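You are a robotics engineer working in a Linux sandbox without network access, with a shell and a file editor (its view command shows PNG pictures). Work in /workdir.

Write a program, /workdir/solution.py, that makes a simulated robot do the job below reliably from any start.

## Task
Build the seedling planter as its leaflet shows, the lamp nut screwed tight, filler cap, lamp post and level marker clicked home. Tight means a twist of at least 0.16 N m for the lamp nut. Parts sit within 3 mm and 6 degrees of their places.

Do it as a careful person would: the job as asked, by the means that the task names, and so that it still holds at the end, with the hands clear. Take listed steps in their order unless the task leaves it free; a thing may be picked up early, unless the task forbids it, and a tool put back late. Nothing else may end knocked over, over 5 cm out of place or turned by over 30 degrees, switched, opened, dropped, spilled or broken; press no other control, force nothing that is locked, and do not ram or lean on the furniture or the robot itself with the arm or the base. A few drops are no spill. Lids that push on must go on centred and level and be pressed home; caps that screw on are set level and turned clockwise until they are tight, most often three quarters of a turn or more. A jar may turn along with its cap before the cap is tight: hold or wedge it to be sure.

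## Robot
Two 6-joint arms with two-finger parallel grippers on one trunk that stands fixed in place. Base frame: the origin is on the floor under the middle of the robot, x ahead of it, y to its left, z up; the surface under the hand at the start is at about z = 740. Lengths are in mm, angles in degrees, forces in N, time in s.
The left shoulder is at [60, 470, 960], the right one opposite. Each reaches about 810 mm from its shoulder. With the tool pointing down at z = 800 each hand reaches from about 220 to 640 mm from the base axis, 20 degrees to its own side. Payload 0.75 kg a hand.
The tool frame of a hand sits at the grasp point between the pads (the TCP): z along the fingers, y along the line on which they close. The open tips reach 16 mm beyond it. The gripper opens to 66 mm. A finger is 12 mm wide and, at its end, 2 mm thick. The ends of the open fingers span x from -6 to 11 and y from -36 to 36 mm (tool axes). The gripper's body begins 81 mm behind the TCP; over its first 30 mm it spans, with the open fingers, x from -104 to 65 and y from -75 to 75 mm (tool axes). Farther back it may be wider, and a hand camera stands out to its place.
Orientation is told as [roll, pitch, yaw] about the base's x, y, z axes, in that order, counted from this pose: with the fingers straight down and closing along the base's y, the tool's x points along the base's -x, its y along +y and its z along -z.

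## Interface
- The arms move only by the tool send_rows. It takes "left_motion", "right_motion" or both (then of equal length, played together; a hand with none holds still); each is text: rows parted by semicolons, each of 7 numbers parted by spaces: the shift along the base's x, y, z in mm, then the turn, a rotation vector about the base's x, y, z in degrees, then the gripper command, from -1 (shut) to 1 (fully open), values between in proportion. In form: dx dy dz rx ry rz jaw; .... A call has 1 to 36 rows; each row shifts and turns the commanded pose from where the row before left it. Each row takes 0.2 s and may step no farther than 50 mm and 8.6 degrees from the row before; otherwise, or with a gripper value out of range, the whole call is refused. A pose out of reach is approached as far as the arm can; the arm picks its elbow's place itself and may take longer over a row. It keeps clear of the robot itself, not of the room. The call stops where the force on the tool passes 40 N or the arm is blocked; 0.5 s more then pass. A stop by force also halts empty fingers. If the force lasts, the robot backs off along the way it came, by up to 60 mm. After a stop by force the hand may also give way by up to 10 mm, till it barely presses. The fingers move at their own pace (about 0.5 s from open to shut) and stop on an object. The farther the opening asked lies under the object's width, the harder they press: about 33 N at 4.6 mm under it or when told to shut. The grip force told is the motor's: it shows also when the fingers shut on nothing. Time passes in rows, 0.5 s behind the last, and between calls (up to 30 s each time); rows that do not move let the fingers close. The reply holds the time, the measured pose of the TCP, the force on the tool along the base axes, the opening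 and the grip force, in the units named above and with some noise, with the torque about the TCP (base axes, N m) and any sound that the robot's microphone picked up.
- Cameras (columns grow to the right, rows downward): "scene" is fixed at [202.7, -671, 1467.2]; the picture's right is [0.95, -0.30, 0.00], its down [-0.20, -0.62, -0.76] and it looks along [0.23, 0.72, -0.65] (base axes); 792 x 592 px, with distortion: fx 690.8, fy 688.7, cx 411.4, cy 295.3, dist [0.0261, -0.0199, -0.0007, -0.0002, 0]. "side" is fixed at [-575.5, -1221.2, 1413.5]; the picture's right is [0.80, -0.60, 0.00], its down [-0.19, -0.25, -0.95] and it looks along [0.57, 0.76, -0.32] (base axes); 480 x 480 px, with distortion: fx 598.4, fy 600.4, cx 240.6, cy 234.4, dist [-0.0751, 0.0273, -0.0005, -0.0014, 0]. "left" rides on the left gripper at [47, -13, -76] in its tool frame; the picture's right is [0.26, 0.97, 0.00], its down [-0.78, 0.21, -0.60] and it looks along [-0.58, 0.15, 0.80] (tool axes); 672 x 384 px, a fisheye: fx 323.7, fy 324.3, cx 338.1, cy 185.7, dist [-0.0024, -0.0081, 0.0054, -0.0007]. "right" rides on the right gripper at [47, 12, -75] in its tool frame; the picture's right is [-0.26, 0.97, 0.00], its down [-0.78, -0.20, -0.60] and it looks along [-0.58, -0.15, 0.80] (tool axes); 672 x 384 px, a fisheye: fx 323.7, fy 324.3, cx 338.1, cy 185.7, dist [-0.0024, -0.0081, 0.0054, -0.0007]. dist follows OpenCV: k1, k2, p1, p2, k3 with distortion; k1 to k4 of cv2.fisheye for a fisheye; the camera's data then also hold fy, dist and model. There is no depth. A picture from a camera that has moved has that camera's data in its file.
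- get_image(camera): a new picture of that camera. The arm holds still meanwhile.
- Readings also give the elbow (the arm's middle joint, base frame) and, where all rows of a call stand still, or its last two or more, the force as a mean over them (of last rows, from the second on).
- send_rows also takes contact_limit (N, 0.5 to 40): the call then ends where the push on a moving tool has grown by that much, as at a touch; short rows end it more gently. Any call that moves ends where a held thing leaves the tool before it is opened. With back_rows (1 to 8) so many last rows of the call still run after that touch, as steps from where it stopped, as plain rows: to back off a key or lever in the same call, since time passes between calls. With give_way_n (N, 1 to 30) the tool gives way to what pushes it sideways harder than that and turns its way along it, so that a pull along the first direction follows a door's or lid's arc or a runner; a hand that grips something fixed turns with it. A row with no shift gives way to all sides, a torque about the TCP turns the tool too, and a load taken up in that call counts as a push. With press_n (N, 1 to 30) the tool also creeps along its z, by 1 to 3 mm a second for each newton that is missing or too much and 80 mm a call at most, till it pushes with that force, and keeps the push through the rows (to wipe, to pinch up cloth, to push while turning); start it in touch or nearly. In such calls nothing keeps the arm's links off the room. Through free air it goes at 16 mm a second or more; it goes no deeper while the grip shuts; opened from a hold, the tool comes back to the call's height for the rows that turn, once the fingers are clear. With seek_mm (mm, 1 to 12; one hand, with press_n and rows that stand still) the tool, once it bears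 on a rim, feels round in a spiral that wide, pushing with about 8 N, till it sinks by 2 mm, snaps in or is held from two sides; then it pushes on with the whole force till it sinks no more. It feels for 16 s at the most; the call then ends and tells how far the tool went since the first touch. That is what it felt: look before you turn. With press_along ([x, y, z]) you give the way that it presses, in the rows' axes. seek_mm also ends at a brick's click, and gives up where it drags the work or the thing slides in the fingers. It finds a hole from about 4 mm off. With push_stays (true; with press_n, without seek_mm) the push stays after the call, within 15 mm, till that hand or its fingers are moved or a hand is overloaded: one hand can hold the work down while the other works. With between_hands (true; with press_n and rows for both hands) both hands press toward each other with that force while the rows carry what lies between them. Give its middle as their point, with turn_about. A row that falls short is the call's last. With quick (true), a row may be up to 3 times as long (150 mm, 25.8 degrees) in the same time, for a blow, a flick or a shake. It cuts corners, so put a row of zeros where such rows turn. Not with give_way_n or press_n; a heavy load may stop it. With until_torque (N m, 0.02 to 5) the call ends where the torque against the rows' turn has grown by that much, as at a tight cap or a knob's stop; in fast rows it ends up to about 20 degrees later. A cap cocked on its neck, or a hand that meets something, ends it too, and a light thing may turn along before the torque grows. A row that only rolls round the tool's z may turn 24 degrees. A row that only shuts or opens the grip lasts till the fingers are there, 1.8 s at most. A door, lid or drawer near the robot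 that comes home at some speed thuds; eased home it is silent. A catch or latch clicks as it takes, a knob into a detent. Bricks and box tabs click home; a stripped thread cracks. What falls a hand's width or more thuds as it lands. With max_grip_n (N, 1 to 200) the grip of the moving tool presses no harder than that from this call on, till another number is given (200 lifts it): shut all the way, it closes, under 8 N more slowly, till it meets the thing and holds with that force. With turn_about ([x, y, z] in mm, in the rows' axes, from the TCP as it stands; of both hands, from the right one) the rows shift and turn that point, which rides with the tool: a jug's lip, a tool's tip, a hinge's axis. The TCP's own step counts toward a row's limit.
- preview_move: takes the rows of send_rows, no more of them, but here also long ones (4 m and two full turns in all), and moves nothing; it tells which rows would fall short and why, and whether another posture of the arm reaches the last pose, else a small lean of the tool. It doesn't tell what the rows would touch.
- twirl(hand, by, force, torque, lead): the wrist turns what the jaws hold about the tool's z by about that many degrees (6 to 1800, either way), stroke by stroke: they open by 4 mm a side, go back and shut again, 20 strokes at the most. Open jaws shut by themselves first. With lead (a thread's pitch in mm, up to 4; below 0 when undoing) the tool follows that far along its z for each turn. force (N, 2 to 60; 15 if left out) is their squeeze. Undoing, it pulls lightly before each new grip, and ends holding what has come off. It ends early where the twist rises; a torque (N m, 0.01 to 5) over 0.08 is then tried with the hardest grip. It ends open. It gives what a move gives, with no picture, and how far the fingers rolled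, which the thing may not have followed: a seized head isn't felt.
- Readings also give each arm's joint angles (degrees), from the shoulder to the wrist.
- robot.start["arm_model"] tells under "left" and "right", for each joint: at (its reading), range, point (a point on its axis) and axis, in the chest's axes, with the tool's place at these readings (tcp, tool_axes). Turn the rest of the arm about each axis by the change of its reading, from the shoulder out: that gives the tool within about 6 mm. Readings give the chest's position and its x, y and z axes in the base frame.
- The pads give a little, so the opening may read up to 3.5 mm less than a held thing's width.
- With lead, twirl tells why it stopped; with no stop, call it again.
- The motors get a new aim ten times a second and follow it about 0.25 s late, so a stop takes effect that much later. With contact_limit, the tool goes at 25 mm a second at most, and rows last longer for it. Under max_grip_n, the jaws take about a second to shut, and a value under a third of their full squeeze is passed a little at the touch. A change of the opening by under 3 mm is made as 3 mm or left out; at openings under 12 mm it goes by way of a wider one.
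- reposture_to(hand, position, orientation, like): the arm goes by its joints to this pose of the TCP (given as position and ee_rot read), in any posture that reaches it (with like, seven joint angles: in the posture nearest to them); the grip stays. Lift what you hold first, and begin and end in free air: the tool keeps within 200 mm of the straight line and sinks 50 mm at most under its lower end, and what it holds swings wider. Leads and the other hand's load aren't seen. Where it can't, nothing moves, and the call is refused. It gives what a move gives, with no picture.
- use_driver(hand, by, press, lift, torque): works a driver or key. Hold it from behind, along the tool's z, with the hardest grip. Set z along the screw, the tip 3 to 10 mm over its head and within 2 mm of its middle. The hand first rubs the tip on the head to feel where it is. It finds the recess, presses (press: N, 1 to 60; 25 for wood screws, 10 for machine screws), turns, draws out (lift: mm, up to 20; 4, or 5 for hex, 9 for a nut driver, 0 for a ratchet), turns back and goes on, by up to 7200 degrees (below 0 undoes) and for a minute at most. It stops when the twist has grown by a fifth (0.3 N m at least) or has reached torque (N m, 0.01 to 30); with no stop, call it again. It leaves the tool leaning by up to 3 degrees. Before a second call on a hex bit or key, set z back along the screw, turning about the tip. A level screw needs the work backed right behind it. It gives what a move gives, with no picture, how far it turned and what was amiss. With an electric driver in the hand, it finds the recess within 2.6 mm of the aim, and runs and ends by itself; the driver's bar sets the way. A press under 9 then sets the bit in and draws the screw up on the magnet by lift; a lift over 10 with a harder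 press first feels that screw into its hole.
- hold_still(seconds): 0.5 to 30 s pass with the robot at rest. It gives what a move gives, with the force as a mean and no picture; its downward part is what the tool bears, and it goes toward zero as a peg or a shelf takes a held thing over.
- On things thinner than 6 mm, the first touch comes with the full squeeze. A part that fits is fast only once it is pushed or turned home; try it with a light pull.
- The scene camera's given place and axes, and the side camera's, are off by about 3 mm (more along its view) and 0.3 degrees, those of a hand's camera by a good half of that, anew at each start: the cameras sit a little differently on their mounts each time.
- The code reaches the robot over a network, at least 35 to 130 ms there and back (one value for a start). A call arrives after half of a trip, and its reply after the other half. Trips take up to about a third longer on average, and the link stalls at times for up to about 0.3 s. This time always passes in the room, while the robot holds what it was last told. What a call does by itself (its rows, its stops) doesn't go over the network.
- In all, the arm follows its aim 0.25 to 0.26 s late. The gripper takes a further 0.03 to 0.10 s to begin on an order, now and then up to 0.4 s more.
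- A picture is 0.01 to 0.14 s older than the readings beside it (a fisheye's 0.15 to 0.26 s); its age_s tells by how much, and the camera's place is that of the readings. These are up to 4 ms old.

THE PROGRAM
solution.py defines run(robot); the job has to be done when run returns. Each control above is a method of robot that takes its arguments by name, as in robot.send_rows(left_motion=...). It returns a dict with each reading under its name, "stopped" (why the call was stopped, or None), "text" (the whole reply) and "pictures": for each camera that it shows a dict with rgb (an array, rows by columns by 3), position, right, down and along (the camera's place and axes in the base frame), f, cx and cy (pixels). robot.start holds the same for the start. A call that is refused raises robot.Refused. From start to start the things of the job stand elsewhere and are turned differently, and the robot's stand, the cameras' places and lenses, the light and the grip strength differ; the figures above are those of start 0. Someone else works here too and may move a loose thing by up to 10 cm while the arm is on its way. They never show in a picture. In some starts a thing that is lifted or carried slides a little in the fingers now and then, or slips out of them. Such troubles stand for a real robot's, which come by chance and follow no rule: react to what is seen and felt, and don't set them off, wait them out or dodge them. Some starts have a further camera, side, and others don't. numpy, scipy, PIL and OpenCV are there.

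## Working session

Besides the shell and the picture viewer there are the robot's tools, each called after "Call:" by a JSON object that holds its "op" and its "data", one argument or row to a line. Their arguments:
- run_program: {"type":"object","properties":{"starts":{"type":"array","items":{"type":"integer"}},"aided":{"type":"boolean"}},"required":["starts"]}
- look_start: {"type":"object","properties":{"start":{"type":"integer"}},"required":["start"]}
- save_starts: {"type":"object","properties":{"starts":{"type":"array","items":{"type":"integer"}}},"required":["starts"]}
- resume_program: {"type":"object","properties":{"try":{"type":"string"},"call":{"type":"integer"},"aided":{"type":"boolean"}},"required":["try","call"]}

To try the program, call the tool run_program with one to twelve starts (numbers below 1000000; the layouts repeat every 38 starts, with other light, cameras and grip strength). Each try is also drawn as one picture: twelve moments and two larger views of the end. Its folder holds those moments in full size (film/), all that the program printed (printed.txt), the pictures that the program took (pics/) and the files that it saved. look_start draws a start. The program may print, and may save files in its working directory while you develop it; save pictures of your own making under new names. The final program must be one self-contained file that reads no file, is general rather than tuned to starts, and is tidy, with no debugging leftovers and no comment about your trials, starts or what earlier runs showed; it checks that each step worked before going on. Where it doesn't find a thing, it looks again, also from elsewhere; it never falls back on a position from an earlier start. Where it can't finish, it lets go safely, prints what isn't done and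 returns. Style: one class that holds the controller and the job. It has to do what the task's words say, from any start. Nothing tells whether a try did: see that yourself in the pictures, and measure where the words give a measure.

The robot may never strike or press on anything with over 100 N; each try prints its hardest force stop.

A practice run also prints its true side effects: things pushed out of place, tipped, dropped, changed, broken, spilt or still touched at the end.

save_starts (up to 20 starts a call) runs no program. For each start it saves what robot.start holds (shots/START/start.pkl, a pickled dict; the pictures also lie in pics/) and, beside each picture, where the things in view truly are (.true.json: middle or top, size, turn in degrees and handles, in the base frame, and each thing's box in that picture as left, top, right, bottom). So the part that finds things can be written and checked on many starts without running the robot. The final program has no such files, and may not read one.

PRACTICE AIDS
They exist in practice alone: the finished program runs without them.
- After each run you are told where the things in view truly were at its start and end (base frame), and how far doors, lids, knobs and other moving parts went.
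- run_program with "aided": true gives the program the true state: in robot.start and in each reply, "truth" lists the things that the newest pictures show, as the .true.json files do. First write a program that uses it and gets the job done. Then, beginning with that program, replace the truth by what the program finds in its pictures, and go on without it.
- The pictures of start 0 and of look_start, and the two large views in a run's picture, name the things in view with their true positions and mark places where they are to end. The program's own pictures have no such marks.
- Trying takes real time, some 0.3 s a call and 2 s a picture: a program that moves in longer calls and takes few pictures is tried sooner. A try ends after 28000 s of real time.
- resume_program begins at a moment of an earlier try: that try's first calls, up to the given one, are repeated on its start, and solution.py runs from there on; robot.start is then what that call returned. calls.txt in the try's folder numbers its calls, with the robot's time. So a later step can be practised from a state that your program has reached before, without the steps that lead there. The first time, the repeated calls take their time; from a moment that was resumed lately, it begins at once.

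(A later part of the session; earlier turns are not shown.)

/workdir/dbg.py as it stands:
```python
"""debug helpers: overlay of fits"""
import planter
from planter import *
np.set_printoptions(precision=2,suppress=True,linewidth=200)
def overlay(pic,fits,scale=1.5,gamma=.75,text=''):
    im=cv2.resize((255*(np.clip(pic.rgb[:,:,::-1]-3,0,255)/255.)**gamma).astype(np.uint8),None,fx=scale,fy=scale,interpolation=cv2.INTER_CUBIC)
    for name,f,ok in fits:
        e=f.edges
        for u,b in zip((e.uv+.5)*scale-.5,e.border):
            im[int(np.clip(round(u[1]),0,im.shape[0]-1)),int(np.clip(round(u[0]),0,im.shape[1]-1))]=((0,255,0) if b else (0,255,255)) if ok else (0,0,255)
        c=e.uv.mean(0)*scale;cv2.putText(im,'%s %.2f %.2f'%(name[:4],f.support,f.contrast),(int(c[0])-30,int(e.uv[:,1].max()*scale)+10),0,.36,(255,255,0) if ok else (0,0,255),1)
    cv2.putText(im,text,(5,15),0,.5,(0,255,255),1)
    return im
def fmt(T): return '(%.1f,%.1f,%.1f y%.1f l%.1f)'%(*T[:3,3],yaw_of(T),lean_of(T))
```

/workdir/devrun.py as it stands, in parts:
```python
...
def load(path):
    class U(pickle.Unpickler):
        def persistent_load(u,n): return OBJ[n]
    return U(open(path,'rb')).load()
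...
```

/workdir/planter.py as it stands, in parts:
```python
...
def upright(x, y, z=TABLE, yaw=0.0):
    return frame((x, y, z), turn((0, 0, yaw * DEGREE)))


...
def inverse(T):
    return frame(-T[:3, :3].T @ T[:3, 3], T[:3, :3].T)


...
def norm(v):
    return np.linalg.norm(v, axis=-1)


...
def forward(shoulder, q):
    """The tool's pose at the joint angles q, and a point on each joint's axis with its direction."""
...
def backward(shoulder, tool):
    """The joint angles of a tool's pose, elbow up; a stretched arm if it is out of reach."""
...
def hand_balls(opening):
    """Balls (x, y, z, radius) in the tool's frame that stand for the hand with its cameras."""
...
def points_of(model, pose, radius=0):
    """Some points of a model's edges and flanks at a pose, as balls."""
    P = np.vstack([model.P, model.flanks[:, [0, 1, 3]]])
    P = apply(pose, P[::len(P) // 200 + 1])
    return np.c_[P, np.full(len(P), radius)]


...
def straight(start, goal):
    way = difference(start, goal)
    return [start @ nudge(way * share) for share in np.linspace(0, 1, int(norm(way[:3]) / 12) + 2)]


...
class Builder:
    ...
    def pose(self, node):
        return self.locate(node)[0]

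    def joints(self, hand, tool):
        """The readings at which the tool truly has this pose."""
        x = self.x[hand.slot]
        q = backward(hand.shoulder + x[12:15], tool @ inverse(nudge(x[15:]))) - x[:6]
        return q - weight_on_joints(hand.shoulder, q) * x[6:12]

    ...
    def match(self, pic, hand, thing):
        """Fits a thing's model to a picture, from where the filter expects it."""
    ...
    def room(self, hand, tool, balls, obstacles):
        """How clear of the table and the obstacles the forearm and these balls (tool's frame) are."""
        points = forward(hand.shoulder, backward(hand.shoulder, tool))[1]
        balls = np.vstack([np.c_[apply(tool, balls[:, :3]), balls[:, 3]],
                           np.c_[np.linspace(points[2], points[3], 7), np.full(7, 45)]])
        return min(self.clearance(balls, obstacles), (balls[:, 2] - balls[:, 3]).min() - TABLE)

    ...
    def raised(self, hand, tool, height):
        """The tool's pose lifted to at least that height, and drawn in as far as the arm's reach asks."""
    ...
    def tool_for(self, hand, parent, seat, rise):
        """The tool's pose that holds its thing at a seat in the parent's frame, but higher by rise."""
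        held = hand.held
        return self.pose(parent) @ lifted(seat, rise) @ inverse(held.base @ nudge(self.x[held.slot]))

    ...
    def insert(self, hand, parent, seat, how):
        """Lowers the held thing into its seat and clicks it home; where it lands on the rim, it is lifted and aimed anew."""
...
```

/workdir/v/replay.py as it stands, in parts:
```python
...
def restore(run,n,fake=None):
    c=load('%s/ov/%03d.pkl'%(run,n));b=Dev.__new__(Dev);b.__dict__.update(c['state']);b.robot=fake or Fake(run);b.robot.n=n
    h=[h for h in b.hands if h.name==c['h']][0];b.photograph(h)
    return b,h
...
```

View /workdir/v/a.png

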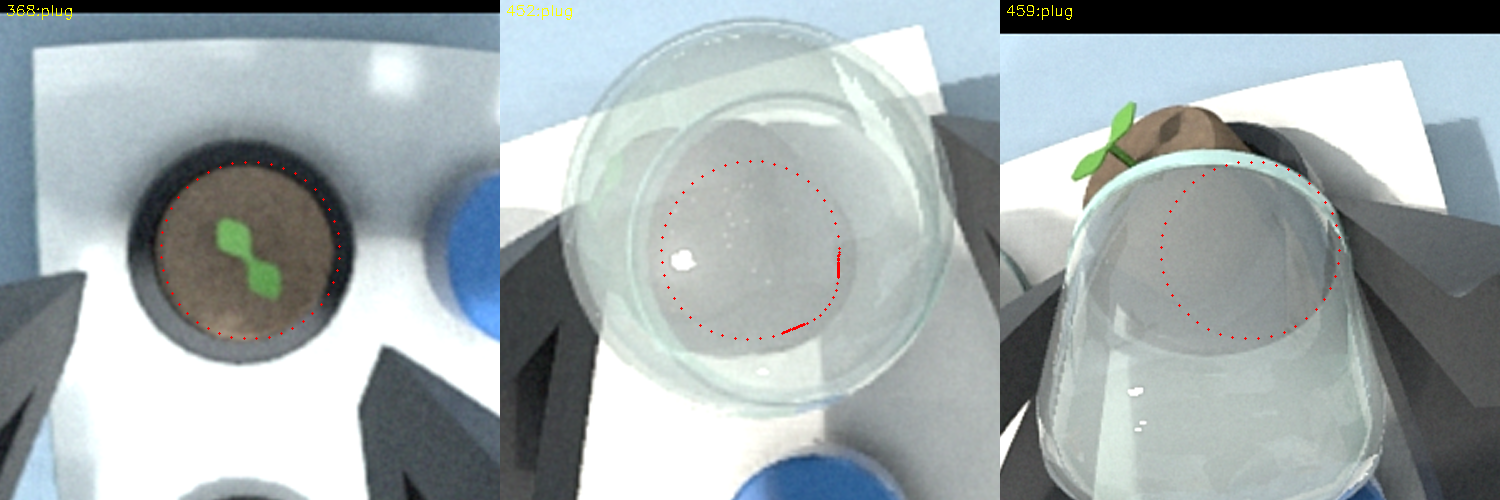

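```bash
cd /workdir && awk '/^#426 PICK/,/^#439 PICK/' runs/032_start41/printed.txt | cut -c1-200; awk '/^#516 PICK/,/^#556 PICK/' runs/032_start41/printed.txt | cut -c1-200;  d=runs/032_start41/ov; ls $d | awk -F. '$1>515 && $1<557 && $2=="jpg"' | tr '\n' ' '
```

```text
#426 PICK post (687.2,-294.2,739.9 y-0.7 l0.2) right cost 3.1 tilt 45 [ 21.  37. -16. -34.  29.  39.]
#427    drive r 32 mv [-36.3 -18.7  28.  -21.7 -32.  192.7] err [ 0.05 -0.18  0.22  0.01  0.04 -0.03] tcp [-1.1  0.1  0.3] 
#428  look r post[0.89/0.90/82] d=[-0.5 -0.   0.  -0.  -0.   0. ]
#429    drive r 4 mv [-0.9  4.9 -4.3  0.2 -1.1 -0.7] err [ 0.19  0.3  -0.58 -0.08  0.76 -0.17] tcp [ 0.3  0.9 -0.4] 
#430    drive r 4 mv [-0.8  3.1 -2.8  0.6 -1.1 -0.7] err [ 0.12  0.1  -0.38  0.04  0.46 -0.08] tcp [0.3 0.8 0.8] 
#431    drive r 1 mv [-0.2  0.5 -0.2  0.1 -0.5 -0.1] err [ 0.08  0.14 -0.17 -0.08  0.44  0.03] tcp [-0.4 -0.1 -1. ] 
#432  grip 0 gap 15.0 F 32.8
#433    drive r 5 mv [ 0.  -2.5 -3.1  4.3  4.9 -5.1] err [-0.06  0.23  0.   -0.65 -0.12  0.45] tcp [ 0.9 -1.4 -1.8] C F[1.0, -0.5, -8.3] gap 15.0
#434  look r post[0.81/0.97/68] d=[-2.4 -0.   0.1 -0.1  0.3  0.2]
#434 SET DOWN post (227.2,-299.1,747.8 y-0.7 l88.6)
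#435    drive r 21 mv [ -0.9  15.    7.5  41.2  58.7 -22.7] err [-0.1  -0.08 -0.29  0.03  0.27  0.12] tcp [ 1.4 -0.1  1.7] 
#436  look r post[] d=[ 0.5  0.1  0.1  0.  -0.  -0. ]
#437    drive r 5 mv [ 0.1  2.8 -0.4 -0.  -2.2 -0.6] err [ 0.14 -0.23  0.    0.07  0.41  0.34] tcp [-0.7  1.   2.4] C F[-13.4, -5.6, 9.6] gap 15.0
#438  grip 33 gap 33.0 F 0.0
#439    drive r 5 mv [-1.1  1.  -9.8 -0.5  8.8  1.1] err [ 0.18 -0.1   0.4  -0.14 -0.26 -0.16] tcp [-1.5  0.3 -0.8] C F[-17.2, -5.1, 5.4] gap 33.0
#439 PICK dome (741.4,-279.1,740.1 y0.0 l0.0) right cost 2.5 tilt 38 [ 13.  65. -44.  16.  33. 146.]
#516 PICK post (226.6,-296.6,747.8 y-0.9 l88.6) right cost 4.0 tilt 44 [  21.   51.  -11.   11.   91. -168.]
#517    drive l 29 mv [  34.   -73.7   84.4   -5.4   -1.7 -160.4] err [-0.56 -0.42 -0.18  0.32  0.37 -0.57] tcp [-0.9 -1.   2.7] 
#518    drive r 28 mv [   7.2   76.2  -57.7   13.5   24.2 -174.6] err [ 0.24 -0.15  0.83 -0.13 -0.27  0.02] tcp [-3.6  0.  -1.5] 
#519  look r post[0.73/0.63/118] d=[ 0.1 -0.8 -0.5  0.1 -0.   0. ]
#520    drive r 4 mv [ 0.3 -0.9  6.1  0.3 -5.6 -0.9] err [ 0.13  0.14 -0.28 -0.1  -0.07 -0.24] tcp [ 0.9  0.9 -0.6] 
#521    drive r 4 mv [ 0.4 -0.4  4.1  0.4 -3.5 -0.2] err [ 0.03 -0.29  0.32 -0.08 -0.25 -0.09] tcp [-0.3 -0.2  0.7] 
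#522    drive r 1 mv [ 0.   0.3  0.2  0.1 -0.3  0. ] err [ 0.08 -0.1   0.13 -0.09 -0.14 -0.1 ] tcp [-0.2  0.1  0. ] 
#523  grip 0 gap 23.0 F 32.8
#524  grip 34 gap 33.9 F 0.1
#525    drive r 5 mv [-1.2  0.8 -9.5 -0.6  8.7  1.1] err [-0.12  0.23 -0.08  0.06 -0.05 -0.01] tcp [ 0.2 -0.6 -1.5] C F[-16.3, -4.5, 3.4] gap 33.9
Trouble: the post was missed.
#525 PICK post (226.1,-297.4,747.7 y-0.8 l88.5) right cost 4.0 tilt 44 [  21.   51.  -10.   11.   90. -169.]
#526    drive r 2 mv [-0.2 -0.1 -1.4  0.   1.3  0.3] err [-0.22  0.01 -0.08  0.01 -0.06 -0.04] tcp [ 1.2 -1.2  0. ] 
#527  look r post[0.71/0.60/118] d=[-0.   0.5 -0.7 -0.  -0.  -0. ]
#528    drive r 4 mv [ 1.  -0.9  6.6  0.3 -5.6 -0.6] err [ 0.11  0.14 -0.18 -0.14  0.28  0.01] tcp [-0.4  0.1 -0. ] 
#529    drive r 4 mv [ 0.4 -0.4  4.   0.4 -3.9 -0.5] err [ 0.1   0.18 -0.2  -0.04  0.23  0.18] tcp [-0.3  0.4 -0.3] 
#530    drive r 1 mv [-0.  -0.2  0.8  0.1 -0.8 -0.3] err [ 0.13  0.07 -0.11 -0.04  0.15  0.24] tcp [-0.3  0.6  0.1] 
#531  grip 0 gap 15.1 F 33.1
   #532 send_rows STOP stopped in row 7 (right hand): the held thing left the tool; the commanded pose is now the measured one []
Trouble: the post slipped out.
#533    drive r 8 mv [ 11.6 -37.6  33.4  -5.7 -23.6  11.8] err [-0.01  0.23  0.02  0.27  0.17  0.07] tcp [-1.2  0.2 -1.1] 
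#534  look r !post[] d=[0. 0. 0. 0. 0. 0.]
#535    drive r 12 mv [-24.3 -20.5  15.5   6.3  -1.8  33.1] err [-0.06 -0.21  0.07 -0.32 -0.17 -0.17] tcp [ 0.4 -1.3  0.3] 
#536  look r post[0.74/0.82/132] d=[ 2.3 -1.3  7.8  5.9 88.4 -6.1] +post(230,-297)[0.74/0.82/132]
#536 PICK post (229.5,-296.8,747.8 y-0.1 l88.6) right cost 4.0 tilt 44 [  21.   52.  -12.   11.   91. -169.]
#537    drive r 13 mv [ 11.5  65.2 -62.6  -1.3  32.7 -44.5] err [ 0.18  0.41 -0.35  0.2   0.2   0.2 ] tcp [-0.6  1.8 -1.5] 
#538  look r post[0.68/0.63/116] d=[-0.2  0.1 -0.3  0.2 -0.  -0. ]
#539    drive r 4 mv [ 0.4 -1.6  7.3  0.1 -5.9 -0.9] err [ 0.14  0.16 -0.02 -0.23 -0.02 -0.16] tcp [-0.5 -0.  -1.2] 
#540    drive r 4 mv [ 0.4 -0.4  3.9  0.5 -3.6 -0.3] err [ 0.09  0.08 -0.05 -0.27 -0.01  0.01] tcp [ 0.  -0.4 -0.6] 
#541    drive r 1 mv [-0.  -0.1  0.6  0.3 -0.6 -0.1] err [ 0.17 -0.   -0.09 -0.28  0.11  0.05] tcp [-0.   0.2  0.3] 
#542  grip 0 gap 15.0 F 33.1
#543    drive r 5 mv [-0.  -4.7  0.9  0.1  3.8  0.9] err [ 0.    0.05  0.17  0.05 -0.21  0.29] tcp [-0.6 -0.  -1.1] C F[9.8, 3.2, -9.0] gap 15.0
#544  look r post[0.74/0.33/54] d=[ 1.   0.8 -0.7  0.2 -0.1 -0.4]
#545    drive r 23 mv [ 46.2 -24.6   6.9 -61.7 -34.5  69.7] err [-0.02 -0.01 -0.1  -0.14  0.04  0.28] tcp [0.6 0.1 1. ] 
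#546  look r post[] d=[-0.4 -0.4 -1.5 -0.1  0.1  0. ] trough[0.47/0.59/85] d=[ 0.  -0.1  0.  -0.   0.  -0.1] deck[1.00/0.99/56] d=[ 0.1  0.1  0.4 -0.1 -0.  -0. ]
#547    drive r 4 mv [ -1.6   7.  -12.2   7.4   7.5 -11.9] err [-0.18 -0.12  0.41 -0.24 -0.28  0.08] tcp [ 1.4 -1.7 -0.7] 
#548    drive r 1 mv [ 0.2  0.1 -0.4  0.2  0.3 -0.1] err [ 0.08 -0.05  0.29 -0.23 -0.2   0.09] tcp [-0.4  0.  -0.7] 
#549    drive r 12 mv [ 1.6 -5.4 13.9 -7.8 -9.1 14.2] err [-0.08 -0.24 -0.22  0.04 -0.05  0.1 ] tcp [0.8 0.6 3.3] C F[8.1, 16.7, -1.9] gap 15.0
#550  look r post[] d=[ 0.1 -0.  -0.2 -0.   0.   0. ] trough[0.49/0.62/86] d=[ 0.1  0.1  0.  -0.   0.  -0. ] deck[1.00/0.99/66] d=[ 0.2  0.3  0.  -0.1 -0.   0. ]
#550  miss post [-2.3  0.5 23.2  0.1  0.6 -0.3]
#551    drive r 4 mv [ 0.1  2.1  2.4 -2.3 -2.7  3.8] err [ 0.08 -0.33 -0.26 -0.24  0.02 -0.02] tcp [0.4 1.7 4.9] C F[1.0, 2.7, 7.5] gap 15.0
   #552 send_rows   ['heard: snap']
#552    drive r 1 mv [-0.   1.   0.4  1.2 -0.1  0. ] err [-0.03 -0.9  -0.33 -1.31 -0.28  0.18] tcp [ 3.5  3.  12.6] C F[3.2, 5.5, 13.7] gap 15.0
#553    drive r 1 mv [-0.  0.  0. -0.  0.  0.] err [-0.05  0.02 -0.03 -0.   -0.1  -0.11] tcp [0.4 0.2 0. ] C F[1.2, 3.2, 6.0] gap 15.0
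#554  grip 25 gap 25.1 F 0.1
#555    drive r 5 mv [ 3.8 -4.5  0.7  2.   5.1 -0.9] err [ 0.06  0.07 -0.1  -0.05 -0.06 -0.21] tcp [-0.2  1.   0.1] C F[5.0, 13.0, -3.7] gap 25.1
#556  look r post[0.93/0.76/70] d=[-0.1 -0.3  0.1  0.3  0.5  0.3] trough[0.48/0.52/89] d=[ 0.1  0.1  0.  -0.   0.   0. ] deck[1.00/0.95/65] d=[ 0.2  0.1 -0.  -0.  -0.   0. ]
#556  miss post [-0.2 -0.3  0.1  0.4  0.5  0.2]
#556 CHECKPOINT fit_in head t=994 real 1608
#556 PICK head (474.8,-253.3,739.7 y176.5 l0.2) right cost 0.0 tilt 0 [ 29.  39.   0.  -3.  50. -62.]
516.jpg 519.jpg 527.jpg 534.jpg 536.jpg 538.jpg 544.jpg 546.jpg 550.jpg 556.jpg 
```

```bash
cd /workdir && python - <<'E'
import re,glob,numpy as np
for d in sorted(glob.glob('runs/028*')+glob.glob('runs/032*')):
    E=[]
    for l in open(d+'/printed.txt'):
        m=re.match(r'#(\d+)\s+drive (\w) (\d+) mv \[(.*?)\] err \[(.*?)\] tcp \[(.*?)\]\s*(C?)',l)
        if m and not m[7]:
            e=np.array(m[6].split(),float);q=np.array(m[5].split(),float);E.append((int(m[1]),int(m[3]),np.linalg.norm(e[:2]),e[2],abs(q[0])))
    E=np.array(E);print(d,len(E))
    for nm,s in (('long',E[:,1]>5),('short',E[:,1]<=5)):
        print(nm,'xy',np.percentile(E[s,2],[50,90,97,100]).round(1),'z',np.percentile(E[s,3],[0,3,10,50,90,97,100]).round(1),'base',np.percentile(E[s,4],[50,90,97,100]).round(2))
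    print([(int(a),int(b),round(c,1),round(z,1)) for a,b,c,z,_ in E if c>4.5 or abs(z)>5.5])
E
```

```text
runs/028_start12 235
long xy [1.3 2.4 2.8 3.3] z [-4.6 -3.7 -2.6  0.6  3.4  4.1 14.4] base [0.08 0.21 0.25 0.36]
short xy [0.7 1.4 2.  2.3] z [-6.  -3.3 -1.9 -0.1  2.   3.   4.3] base [0.05 0.11 0.16 0.25]
[(533, 15, np.float64(1.9), np.float64(14.4)), (547, 3, np.float64(0.7), np.float64(-5.8)), (551, 3, np.float64(0.4), np.float64(-6.0))]
runs/028_start15 211
long xy [1.  1.9 2.5 3. ] z [-6.5 -5.4 -2.3  0.2  3.2  4.8  5.7] base [0.07 0.2  0.28 0.57]
short xy [0.9 1.7 2.1 3. ] z [-4.5 -3.  -2.  -0.1  1.6  2.5  3.1] base [0.06 0.14 0.19 0.24]
[(78, 28, np.float64(0.4), np.float64(5.7)), (80, 18, np.float64(0.5), np.float64(-5.8)), (406, 29, np.float64(1.2), np.float64(5.6)), (482, 14, np.float64(0.5), np.float64(-6.5))]
runs/032_start41 265
long xy [ 1.   2.1  6.  10.1] z [-10.4  -5.1  -2.7   0.3   3.9   6.9   7.8] base [0.06 0.24 0.58 0.74]
short xy [0.7 1.7 2.5 8.1] z [-5.4 -3.6 -1.9 -0.1  1.3  3.4 18.2] base [0.05 0.15 0.22 0.64]
[(288, 17, np.float64(1.0), np.float64(7.3)), (451, 16, np.float64(8.5), np.float64(7.0)), (453, 4, np.float64(8.1), np.float64(18.2)), (454, 3, np.float64(6.3), np.float64(8.0)), (455, 1, np.float64(7.2), np.float64(5.8)), (460, 8, np.float64(10.1), np.float64(-10.4)), (462, 20, np.float64(5.2), np.float64(-3.5)), (479, 43, np.float64(4.6), np.float64(5.5)), (481, 3, np.float64(3.0), np.float64(10.8)), (488, 11, np.float64(4.2), np.float64(7.8)), (490, 10, np.float64(7.9), np.float64(-9.8)), (565, 16, np.float64(0.9), np.float64(6.9))]
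runs/032_start47 238
long xy [ 1.4  2.9  3.3 42.3] z [ -8.6  -3.3  -2.4   0.5   4.4   8.9 312.8] base [0.09 0.25 0.31 4.16]
short xy [0.9 1.9 2.6 3.6] z [-6.  -4.5 -2.7 -0.2  1.5  2.3  4.3] base [0.05 0.13 0.21 0.24]
[(99, 9, np.float64(0.6), np.float64(-8.6)), (314, 17, np.float64(1.7), np.float64(10.2)), (439, 49, np.float64(42.3), np.float64(312.8)), (453, 28, np.float64(1.7), np.float64(5.7)), (455, 3, np.float64(1.0), np.float64(-6.0)), (495, 17, np.float64(0.4), np.float64(10.3)), (497, 4, np.float64(1.8), np.float64(-5.6)), (498, 1, np.float64(2.1), np.float64(-6.0))]
```

```bash
cd /workdir && p(){ grep -A$3 -B$4 "^#$2  " runs/$1/printed.txt | cut -c1-190; echo; }; p 028_start12 533 4 2; p 032_start47 314 3 2; p 032_start47 495 5 2; p 032_start41 288 4 2; p 032_start41 565 4 2;  p 032_start47 439 12 4; p 032_start47 99 2 4
```

```text
#531    drive r 3 mv [-0.  -2.9 -0.1 -0.   3.   0. ] err [-0.02  0.09 -0.    0.14  0.07 -0.17] tcp [-0.6 -0.1 -0.7] C F[-0.5, 1.2, -8.9] gap 27.3
#532  look r nut[1.00/0.81/31] d=[-0.7  0.3 -0.6 -0.2 -1.3 -0. ]
#533    drive r 15 mv [ 20.5   3.2 -49.    0.7  46.5  18.2] err [ 0.11 -1.4  -0.31  0.2   0.23  0.05] tcp [-1.8  0.5 14.4] 
#534  look r nut[0.81/0.44/31] d=[-0.1  0.1 -0.4  0.2  0.  -0. ] !post[0.24/0.00/29] d=[-0.2 -0.   0.1 -0.  -0.   0.1] head[0.96/0.77/113] d=[-0.3  0.1  0.4  0.2 -0.1  0.2]
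#535    drive r 4 mv [-0.1  1.5  1.9 -0.3 -1.8 -0.2] err [ 0.05 -0.06  0.56  0.06 -0.53 -0.1 ] tcp [-0.5  0.4 -2.4] 
#536    drive r 1 mv [-0.   0.1 -0.6 -0.1  0.5  0.1] err [ 0.    0.02  0.41 -0.08 -0.44  0.05] tcp [ 0.3 -0.  -2.4] 
#537    drive r 4 mv [-0.   0.3  1.5  0.1 -1.3 -0.1] err [ 0.02 -0.29  0.13  0.14 -0.44 -0.05] tcp [0.1 1.2 2. ] C F[12.9, 16.1, 15.6] gap 27.3

#313 CHECKPOINT fit_in plug t=524 real 755
#313 PICK plug (534.6,480.6,740.1 y0.0 l0.1) left cost 0.0 tilt 0 [  0.  36.   1.   7.  53. -29.]
#314    drive l 17 mv [63.2 -0.6  8.2  0.9 -7.5 64.4] err [-0.11 -1.42  0.31  0.26 -0.18 -0.02] tcp [ 1.7 -0.2 10.2] 
#315  look l plug[0.86/0.94/90] d=[-0.  -0.5 -0.   0.  -0.   0. ]
#316    drive l 5 mv [ 0.   4.1  0.9 -0.3 -3.9 -0.1] err [ 0.01  0.41  0.12  0.04 -0.22 -0.07] tcp [-1.1  0.1 -3.8] 
#317    drive l 3 mv [-0.   1.6  0.4 -0.  -2.4  0.1] err [-0.02 -0.18  0.19  0.19 -0.28 -0.23] tcp [0.3 0.3 0.7] 

#493    drive r 3 mv [ 0.  -2.5 -0.1 -0.5  2.6  0.7] err [ 0.12  0.18 -0.01 -0.19 -0.08  0.15] tcp [-0.5  0.3 -1.6] C F[-0.8, -0.7, -8.1] gap 27.4
#494  look r head[0.90/0.80/83] d=[ 0.1 -0.8 -0.6 -0.2 -0.4  0.1]
#495    drive r 17 mv [ 30.2  -5.  -30.8  -5.   31.1  33.6] err [ 0.05 -0.79 -0.54 -0.05  0.45  0.1 ] tcp [-0.4  0.1 10.3] 
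#496  look r head[] d=[ 0.6 -0.3 -0.6  0.  -0.1  0. ] post[0.93/0.74/46] d=[-0.4  0.7 -0.1 -0.  -0.  -0.1]
#497    drive r 4 mv [ 3.5  1.1  1.4 -8.4 -1.5  3.5] err [-0.09  0.64 -0.08 -0.21 -0.15 -0.21] tcp [ 1.8 -0.3 -5.6] 
#498    drive r 1 mv [ 0.1 -0.6  0.1  0.2  0.2  0.2] err [-0.15  0.57  0.11 -0.2  -0.13 -0.28] tcp [ 1.7 -1.2 -6. ] 
#499    drive r 1 mv [ 0.1 -0.6 -0.1  0.2  0.1  0.3] err [ 0.06  0.54 -0.64  0.2   0.75  0.02] tcp [-1.2  0.6 -1.8] 
#500    drive r 1 mv [-0.1 -0.5  0.6 -0.2 -0.7 -0. ] err [-0.01  0.17  0.03 -0.11  0.05  0.07] tcp [ 0.2 -0.5 -1.8] 

#286    drive l 3 mv [ 0.  -4.  -0.4  0.8  4.3 -1.4] err [ 0.02 -0.02  0.11 -0.07 -0.09  0.12] tcp [-0.4  0.1 -0.2] C F[-0.9, -0.4, -10.1] gap 36.3
#287  look l pot[0.69/0.62/32] d=[ 0.  -0.2  0.2 -0.4  0.2  0. ]
#288    drive l 17 mv [ -19.4   39.   -84.3   -3.9   15.6 -100.1] err [-0.03 -0.83  0.28 -0.02 -0.24  0.12] tcp [ 0.6 -0.8  7.3] 
#289  look l pot[] d=[-0.4 -0.2  0.2 -0.   0.1 -0. ] deck[1.00/0.94/60] d=[-0.4 -0.4  0.   0.  -0.  -0. ]
#290    drive l 4 mv [ 0.1  1.5  0.5 -0.3 -1.1  0.4] err [ 0.07  0.13  0.01 -0.18  0.1   0.26] tcp [-0.4  0.4 -1.3] 
#291    drive l 4 mv [-0.1  0.8  0.9  0.2 -1.3  0.2] err [ 0.09  0.06 -0.21 -0.02  0.22  0.1 ] tcp [0.6 0.5 0.4] C F[-5.4, 4.9, 3.6] gap 36.3
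#292  look l pot[] d=[-0.1  0.1  0.   0.   0.  -0. ] deck[0.96/0.86/53] d=[ 0.1 -0.1 -0.  -0.  -0.   0. ]

#563    drive r 3 mv [-0.  -2.6 -0.2  0.   2.8 -0. ] err [-0.12  0.45 -0.28  0.06  0.18 -0.26] tcp [ 0.3 -0.8 -2.5] C F[-1.5, 1.0, -9.4] gap 27.3
#564  look r head[0.95/0.63/92] d=[ 0.1 -0.  -0.3  0.1 -0.1  0.2]
#565    drive r 16 mv [ 23.8   1.7 -43.   -0.4  41.   20.1] err [ 0.07 -0.78  0.09 -0.23  0.11  0.08] tcp [-0.5 -0.8  6.9] 
#566  look r head[] d=[-0.1 -0.1  0.   0.1  0.1 -0.1] post[0.89/0.82/45] d=[ 0.4  0.3 -0.3 -0.  -0.3  0.1]
#567    drive r 4 mv [  0.1  -8.1  17.4  -0.4 -16.5   0.2] err [ 0.04  0.55  0.   -0.02 -0.05  0.06] tcp [-0.1  0.3 -5.1] 
#568    drive r 1 mv [-0.  -0.5 -0.   0.   0.1 -0.1] err [ 0.03  0.23  0.32 -0.3  -0.04 -0.01] tcp [-0.1 -1.3 -3.9] 
#569    drive r 1 mv [-0.  -0.2 -0.3  0.3  0.   0. ] err [-0.02  0.21 -0.16 -0.21  0.24 -0.19] tcp [ 0.6 -0.7 -1.1] 

#437    drive r 3 mv [ 0.  -2.6  0.8 -1.6  1.4  2. ] err [ 0.06  0.23  0.1   0.04 -0.05  0.25] tcp [-1.   0.7 -3.4] C F[24.9, -0.1, -9.4] gap 44.8
#438  look r dome[0.92/0.60/64] d=[ 0.4  0.3 -1.   0.6 -0.6 -0.1]
#438 SET DOWN dome (262.0,-380.0,740.0 y-0.0 l0.0)
   #439 send_rows   ['right hand out of reach, approached as far as the arm can: row 36 (row 36: joint 5 at its end (1 is at the shoulder); short by 6.0 mm and 3.0 degrees)']
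#439    drive r 49 mv [  35.   -33.3   69.7  -52.3   41.3 -141.5] err [ -4.16 -25.79 -34.98  -0.2   49.28   4.33] tcp [ 40.3  13.  312.8] 
#440  look r dome[] d=[-1.4 -0.3 -0.4 -0.1  0.3  0.1]
#442    drive r 50 mv [  4.2  29.5  34.4  -0.  -51.9  -3.4] err [ 0.34 -1.87  1.36 -0.13  0.35 -0.21] tcp [-3.8 -1.8  7.9] C F[-5.7, -3.5, 16.1] gap 44.8
#443  grip 63 gap 62.9 F 0.0
#444    drive r 5 mv [ 1.8 -2.1 -6.4  1.8  8.5 -1.4] err [ 0.49 -1.32  1.28 -0.01 -0.26  0.16] tcp [-4.5 -1.   4.1] C F[-2.5, -2.8, -7.6] gap 62.9
#444 PICK dome (258.5,-381.7,740.0 y-149.4 l0.0) right cost 2.4 tilt 30 [ 35.  24.  37. -11.  58. -14.]
#445    drive r 6 mv [ -3.1  -9.3   8.9   1.9 -13.5  -2.4] err [ 0.23 -1.44  0.81 -0.11  0.25 -0.43] tcp [-2.6 -1.2  5.3] 
#446  look r dome[0.81/0.58/74] d=[-0.  -0.1 -0.  -0.  -0.  -0. ]
#447    drive r 4 mv [-1.2  3.8  2.3 -1.  -5.9  1.2] err [ 0.08  0.44  0.52 -0.02 -0.62  0.26] tcp [-2.9 -1.5 -3.5] 
#448    drive r 3 mv [-0.8  1.5  1.3 -0.9 -3.2  0.4] err [-0.09 -0.25  0.01  0.2  -0.11 -0.02] tcp [0.6 0.7 0.7] 
#449    drive r 1 mv [-0.   0.6  0.3 -0.4 -0.5  0.1] err [-0.07  0.02  0.09  0.14 -0.05 -0.04] tcp [-0.7 -0.3 -0.3] 
#450  grip 0 gap 44.8 F 8.7
#451    drive r 3 mv [ 0.  -4.   0.1  0.6  3.7 -1.2] err [-0.07 -0.19  0.1  -0.13 -0.17  0.22] tcp [ 0.6 -0.3  0.4] C F[6.9, 5.2, -8.4] gap 44.8

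#95    drive r 18 mv [ 31.8  -7.1  14.    0.4   8.1 101.9] err [-1.3  -0.24  0.14 -1.39 -0.36 -1.09] tcp [16.4 -4.9  1.7] C F[-0.4, -25.7, 0.7] gap 6.8
#96    drive r 1 mv [ 2.6  0.5 -0.3  2.8  0.7  2.2] err [-1.95 -0.28 -0.21 -1.88 -0.31 -1.09] tcp [24.5 -5.6  3.6] C F[3.3, -20.9, 3.3] gap 6.7
#97  grip 30 gap 30.2 F 2.2
#98    drive r 5 mv [ 0.4 -1.1 -6.5  0.1  7.6 -0.3] err [-0.03  0.9   0.2  -0.07 -0.19  0.01] tcp [-0.1 -2.1 -9.6] C F[-0.5, -3.2, -7.4] gap 29.6
#99    drive r 9 mv [-25.5 -10.7   8.9  18.  -15.5 -19.6] err [ 0.05  1.04 -0.34 -0.01 -0.04  0.28] tcp [-0.1  0.6 -8.6] 
#100  look r trough[0.80/0.65/203] d=[ 0.8 -6.7  0.   0.  -0.   3.1]
#100 PICK trough (392.8,72.2,740.0 y-157.7 l0.0) left cost 0.1 tilt 0 [-39.  41. -11.   7.  59. 120.]
```

```bash
cd /workdir && cat v/dry.py; python - <<'E'
import sys;sys.path.insert(0,'/workdir')
from v.replay import *
b,h=restore('runs/032_start47',438)
print(h.q/DEGREE, fmt(b.pose(h)))
E
```

```text
"""kinematic dry run: dry.py [-v] layouts..."""
import sys;sys.path.insert(0,'/workdir')
from dbg import *
import pickle,time,traceback
PO=pickle.load(open('/workdir/v/poses.pkl','rb'))
LEAF={0:(724,150),1:(724,70),2:(730,40),3:(741,68),6:(722,30),10:(720,-5),13:(717,42),14:(712,-35),15:(730,-15),17:(741,38),18:(731,55),22:(726,38),30:(718,-22),33:(730,55)}
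def layout(k):
    P=dict(PO[k]);P['post']=[upright(686,-296 if k else -194)]
    if 'nut' in P and P['nut'][0][1,3]>0: del P['nut']
    for n in('cap','nut'):
        j=k
        while n not in P:
            j=(j+1)%38;c=PO[j].get(n)
            if c and c[0][1,3]<200 and min(distance(KINDS[m].model.parts,apply(inverse(T),c[0][:3,3]+[0,0,9])[None])[0] for m in P for T in P[m])>45: P[n]=c
    return P
class R:
    def __init__(s,st): s.start=st
class Dry(Builder):
    def __init__(s,k,v):
        super().__init__(R(pickle.load(open('/workdir/shots/%d/start.pkl'%k,'rb'))));s.v=v;s.t=0;s.pics=0;s.notes=[];s.worst=99;s.parks=0
        for n,Ts in layout(k).items():
            for t,T in zip(s.all(n),Ts): s.put(t,None,T,[0]*6)
        s.floor=0;tr=s.pose(s.the('trough'));s.fixtures.append(obstacle(LEAFLET.model,upright(*LEAF.get(k,(tr[0,3]+140,tr[1,3])))@LEAFLET_SLOPE))
        s.fixtures.append(obstacle(shape(HOLDER), s.pose(s.the('post'))))
        s.workplace=max(WORKPLACES, key=lambda pose: min(s.trough_room(pose), 20))
        for h,o in zip(s.hands,(2.5,2.5)): s.x[h.slot.start+4]=o*DEGREE
    def survey(s): pass
    def find_all(s): pass
    def send(s,h,aims,*a,**k): s.t+=.2*len(aims)+.6;return True
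    def roll(s,h,a,**k):
        if k and getattr(s,'turned',0)>38: a=h.q[5]
        s.t+=.2*abs(a-h.q[5])/.35+1;s.turned=getattr(s,'turned',0)+max(a-h.q[5],0);h.q=np.r_[h.q[:5],a];h.twist=.35*(s.turned>38)
    def drive(s,h,path,free=True,**k):
        s.t+=.2*len(path)+1;h.q=np.array(path[-1])
        if min(q[4] for q in path)<6*DEGREE or max(abs(q[5]) for q in path)>178*DEGREE: s.notes.append('LIMIT')
        return True
    def bear(s,h,st): return super().bear(h,[(p,0*f,r) for p,f,r in st])
    def grip(s,h,o,*a): h.opening=o;h.gap=max(o,getattr(s,'w',0)-1);s.t+=1.2
    def look(s,h,*w,**k):
        s.pics+=1
        for t in w:
            t.seen=True
            if t.name=='nut' and t.done: t.base=frame((0,0,178))
        return True
    def push(s,h,*a): s.t+=3;s.snaps=1
    def insist(s,f,*a): return f(*a)
    def set_down(s,h,*a): s.notes[-1]+='P';return super().set_down(h,*a)
    def pick(s,t,w):
        s.w=w.width;T=s.pose(t)@w.grasp;tilt=(180-lean_of(w.grasp))*np.sign(-w.grasp[2,0])
        if s.v: print('PICK',t.name,fmt(s.pose(t)),w.hand.name,'cost %.1f tilt %.0f'%(w.cost,tilt),(s.joints(w.hand,T)/DEGREE).round(0))
        s.notes.append('%s%s%.0f/%.0f'%(t.name[:3],w.hand.name[0].upper(),w.cost,tilt));return super().pick(t,w)
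    def let_go(s,h,o):
        if s.v and h.held: print('   drop',fmt(s.pose(h.held)),(h.q/DEGREE).round(0))
        return super().let_go(h,o)
    def job(s):
        s.fetch_trough()
        for n,fs in FITTINGS.items():
            for how in fs: s.fit_in(n,how)
        s.tighten();s.withdraw()
def one(a):
    k,v=a;b=Dry(k,v);t=time.time()
    try: b.job()
    except Exception as e:
        b.notes.append('\n   FAIL '+(repr(e) if isinstance(e,Trouble) and not v else traceback.format_exc()))
    return '%d t=%d pics=%d cpu=%.0f %s'%(k,b.t,b.pics,time.time()-t,' '.join(n for n in b.notes if v or not n.endswith(('0/0','0/10','0/-10'))))
if __name__=='__main__':
    v='-v' in sys.argv;ks=[int(a) for a in sys.argv[1:] if a!='-v'] or range(38)
    import multiprocessing as mp
    for r in (map if v else mp.Pool(2).imap)(one,[(k,v) for k in ks]): print(r,flush=True)
[  2.15  62.99 -42.5   40.56  34.89 128.3 ] (743.5,-378.6,793.2 y29.2 l135.4)
```

```bash
cd /workdir && python - <<'E'
import sys;sys.path.insert(0,'/workdir')
from v.replay import *
st=pickle.load(open('shots/0/start.pkl','rb'));print(st['arm_model']['right']['range'])
b,hand=restore('runs/032_start47',438)
self=b
best=None
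seat=upright(262,-380)
for ang in range(0,360,15):
    goal=b.tool_for(hand,None,seat@upright(0,0,0,ang),20);q=b.joints(hand,goal)
    d=norm((q-hand.q)/DEGREE-np.array([35.,-33.3,69.7,-52.3,41.3,-141.5]))
    if best is None or d<best[0]: best=d,goal
print(best[0]);goal=best[1]
start, obstacles = self.pose(hand), self.obstacles(hand.held)
balls = hand_balls(max(hand.opening, hand.gap))
balls = np.vstack([balls, points_of(hand.held.model, inverse(start) @ self.pose(hand.held))])
ends = [self.room(hand, tool, balls, obstacles) for tool in (start, goal)];print(ends)
for height in [0, *np.arange(min(start[2, 3], goal[2, 3]) + 25, 1130, 25)]:
    over = [self.raised(hand, tool, height) for tool in (start, goal)]
    path = [backward(hand.shoulder, tool) for tool in straight(start, over[0])];n1=len(path)
    across = [backward(hand.shoulder, tool) for tool in over]
    path += list(np.linspace(*across, int(abs(across[1] - across[0]) @ [35, 35, 25, 10, 12, 8]) + 2));n2=len(path)
    path += [backward(hand.shoulder, tool) for tool in straight(over[1], goal)]
    sp=[]
    for q in path:
        tool = forward(hand.shoulder, q)[0]
        need = min(16, *(room - 1 + 0.1 * norm(tool[:3, 3] - end[:3, 3]) for room, end in zip(ends, (start, goal))))
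        sp.append(self.room(hand, tool, balls, obstacles) - need)
    i=np.argmin(sp);print(round(height),round(min(sp),1),i,n1,n2,len(path),forward(hand.shoulder,path[i])[0][:3,3].round(),(np.min(path,0)/DEGREE).round(),(np.max(path,0)/DEGREE).round())
E
```

```text
[[-175.0, 175.0], [-104.0, 70.0], [0.0, 0.0], [2.0, 178.0], [-175.0, 175.0], [-105.0, 126.0], [-175.0, 175.0]]
0.058803929975962774
[np.float64(12.300580304994636), np.float64(20.0)]
0 -65.8 57 2 111 113 [ 480. -277.  738.] [  2.  29. -36. -15.  31. -12.] [ 38.  60.  30.  40.  74. 124.]
818 -40.1 60 4 114 117 [ 479. -279.  764.] [  2.  25. -36. -15.  31. -13.] [ 38.  60.  30.  40.  78. 127.]
843 -27.0 23 6 117 123 [ 673. -324.  818.] [  2.  21. -36. -15.  31. -14.] [ 38.  60.  30.  40.  82. 130.]
868 -25.7 32 8 121 129 [ 644. -310.  836.] [  2.  17. -36. -15.  31. -15.] [ 38.  60.  30.  40.  86. 133.]
893 -24.3 22 10 124 134 [ 697. -341.  876.] [  2.  14. -38. -15.  31. -16.] [ 38.  60.  30.  40.  90. 135.]
918 -24.6 36 12 128 140 [ 648. -314.  889.] [  2.  11. -40. -15.  31. -17.] [ 38.  60.  30.  40.  95. 138.]
943 -23.1 38 14 132 146 [ 651. -317.  915.] [  2.   8. -43. -15.  31. -19.] [ 38.  60.  30.  40.  99. 141.]
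968 -23.2 34 16 137 153 [ 679. -331.  948.] [  2.   6. -47. -15.  31. -20.] [ 38.  60.  30.  40. 104. 143.]
993 -17.3 43 18 141 159 [ 654. -320.  968.] [  2.   4. -52. -15.  31. -21.] [ 38.  60.  30.  40. 108. 146.]
1018 -5.4 4 20 144 164 [ 742. -379.  841.] [  2.   2. -54. -16.  31. -22.] [ 38.  60.  30.  40. 113. 147.]
1043 -5.2 4 22 146 168 [ 741. -379.  841.] [  2.   1. -57. -17.  31. -24.] [ 38.  60.  30.  40. 117. 149.]
1068 -5.1 4 25 147 171 [ 740. -379.  839.] [  2.  -0. -56. -17.  31. -25.] [ 38.  60.  30.  40. 122. 150.]
1093 -4.8 4 27 147 173 [ 738. -379.  839.] [  2.  -1. -56. -18.  31. -27.] [ 38.  60.  30.  40. 126. 151.]
1118 -4.5 4 29 144 172 [ 736. -380.  840.] [  2.  -1. -53. -20.  31. -29.] [ 38.  60.  30.  40. 130. 151.]
```

```bash
cd /workdir && python - <<'E'
import pickle
for run,ns in (('032_start41',range(530,533)),('032_start41',range(541,544)),('028_start15',None)):
    L=pickle.load(open('runs/%s/log.pkl'%run,'rb'))
    if ns is None:
        k=[l['n'] for l in L if 'left the tool' in (l['r'].get('stopped') or '')];ns=range(k[0]-2,k[0]+1)
    for l in L:
        if l['n'] in ns and l['name']=='send_rows':
            r=l['r'];print(run,l['n'],r['time_s'],r['right_position'],r['right_ee_rot'],r['right_contact_force'],r['right_ft_torque'],r['right_finger_gap'],r['right_grip_force'],r.get('heard'),r['stopped'],len(l['kw']['right_motion'].split(';')))
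            if r['stopped']: print(l['kw']['right_motion'].replace(';','\n'))
E
```

```text
032_start41 530 949.7 [390.9, -302.1, 758.8] [-0.7, -42.4, -174.6] [14.6, 5.0, -8.3] [-0.19, 0.24, 0.09] 33.9 0.1 None None 2
032_start41 531 951.1 [391.9, -301.7, 759.3] [-1.2, -41.9, -174.0] [13.6, 4.7, -2.0] [-0.07, 0.25, 0.04] 15.1 33.1 None None 3
032_start41 532 953.2 [392.5, -300.7, 797.2] [-0.9, -41.7, -174.3] [-2.7, -1.9, 0.7] [0.02, -0.19, 0.02] 0.0 25.6 None stopped in row 7 (right hand): the held thing left the tool; the commanded pose is now the measured one 7
0.3442 0.9810 1.6486 -0.0740 -0.2522 -0.0662 -1.0000
-0.3519 -0.1368 9.4542 -0.0267 -0.0084 -0.0351 -1.0000
-0.3424 -0.1444 9.4537 -0.0297 -0.0106 -0.0347 -1.0000
-0.3379 -0.1551 9.4510 -0.0333 -0.0120 -0.0342 -1.0000
-0.2653 0.0049 6.6342 0.0022 0.0014 -0.0441 -1.0000
-0.0994 -0.0514 2.8342 -0.0115 -0.0042 -0.0099 -1.0000
0.0000 0.0000 0.0000 0.0000 0.0000 0.0000 -1.0000
032_start41 541 970.0 [394.9, -300.5, 759.3] [-0.6, -42.3, -173.9] [15.4, 5.4, -8.1] [-0.17, 0.23, 0.08] 33.9 0.0 None None 2
032_start41 542 971.4 [394.7, -300.1, 759.6] [-0.7, -42.3, -173.9] [11.6, 3.8, -2.7] [-0.11, 0.01, 0.11] 15.0 33.1 None None 3
032_start41 543 973.4 [394.2, -300.0, 796.4] [-0.3, -42.3, -174.6] [9.8, 3.2, -9.0] [0.03, -0.34, 0.05] 15.0 32.7 None None 7
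028_start15 479 795.0 [678.6, -288.6, 915.3] [0.3, -46.0, -1.5] [-15.8, -6.3, 1.7] [-0.11, 0.12, -0.1] 33.9 0.0 None None 3
028_start15 480 796.3 [679.3, -288.5, 915.4] [0.2, -46.0, -1.5] [-15.0, -6.9, 0.5] [0.28, -0.15, 0.14] 15.1 33.1 None None 3
028_start15 481 798.5 [681.2, -289.4, 955.4] [-0.1, -46.8, -1.4] [8.6, 3.2, 1.8] [0.0, 0.16, -0.09] 0.0 26.1 None stopped in row 6 (right hand): the held thing left the tool; the commanded pose is now the measured one 6
1.7492 0.5162 32.9389 1.0092 -2.9265 -0.1843 -1.0000
-0.7553 -0.4568 11.3013 -0.0124 0.0060 -0.0535 -1.0000
-0.7519 -0.4591 11.3135 -0.0105 0.0036 -0.0557 -1.0000
-0.5281 -0.3246 7.9193 -0.0066 0.0023 -0.0405 -1.0000
-0.2268 -0.1399 3.3939 -0.0026 0.0009 -0.0177 -1.0000
0.0000 0.0000 0.0000 0.0000 0.0000 0.0000 -1.0000
```

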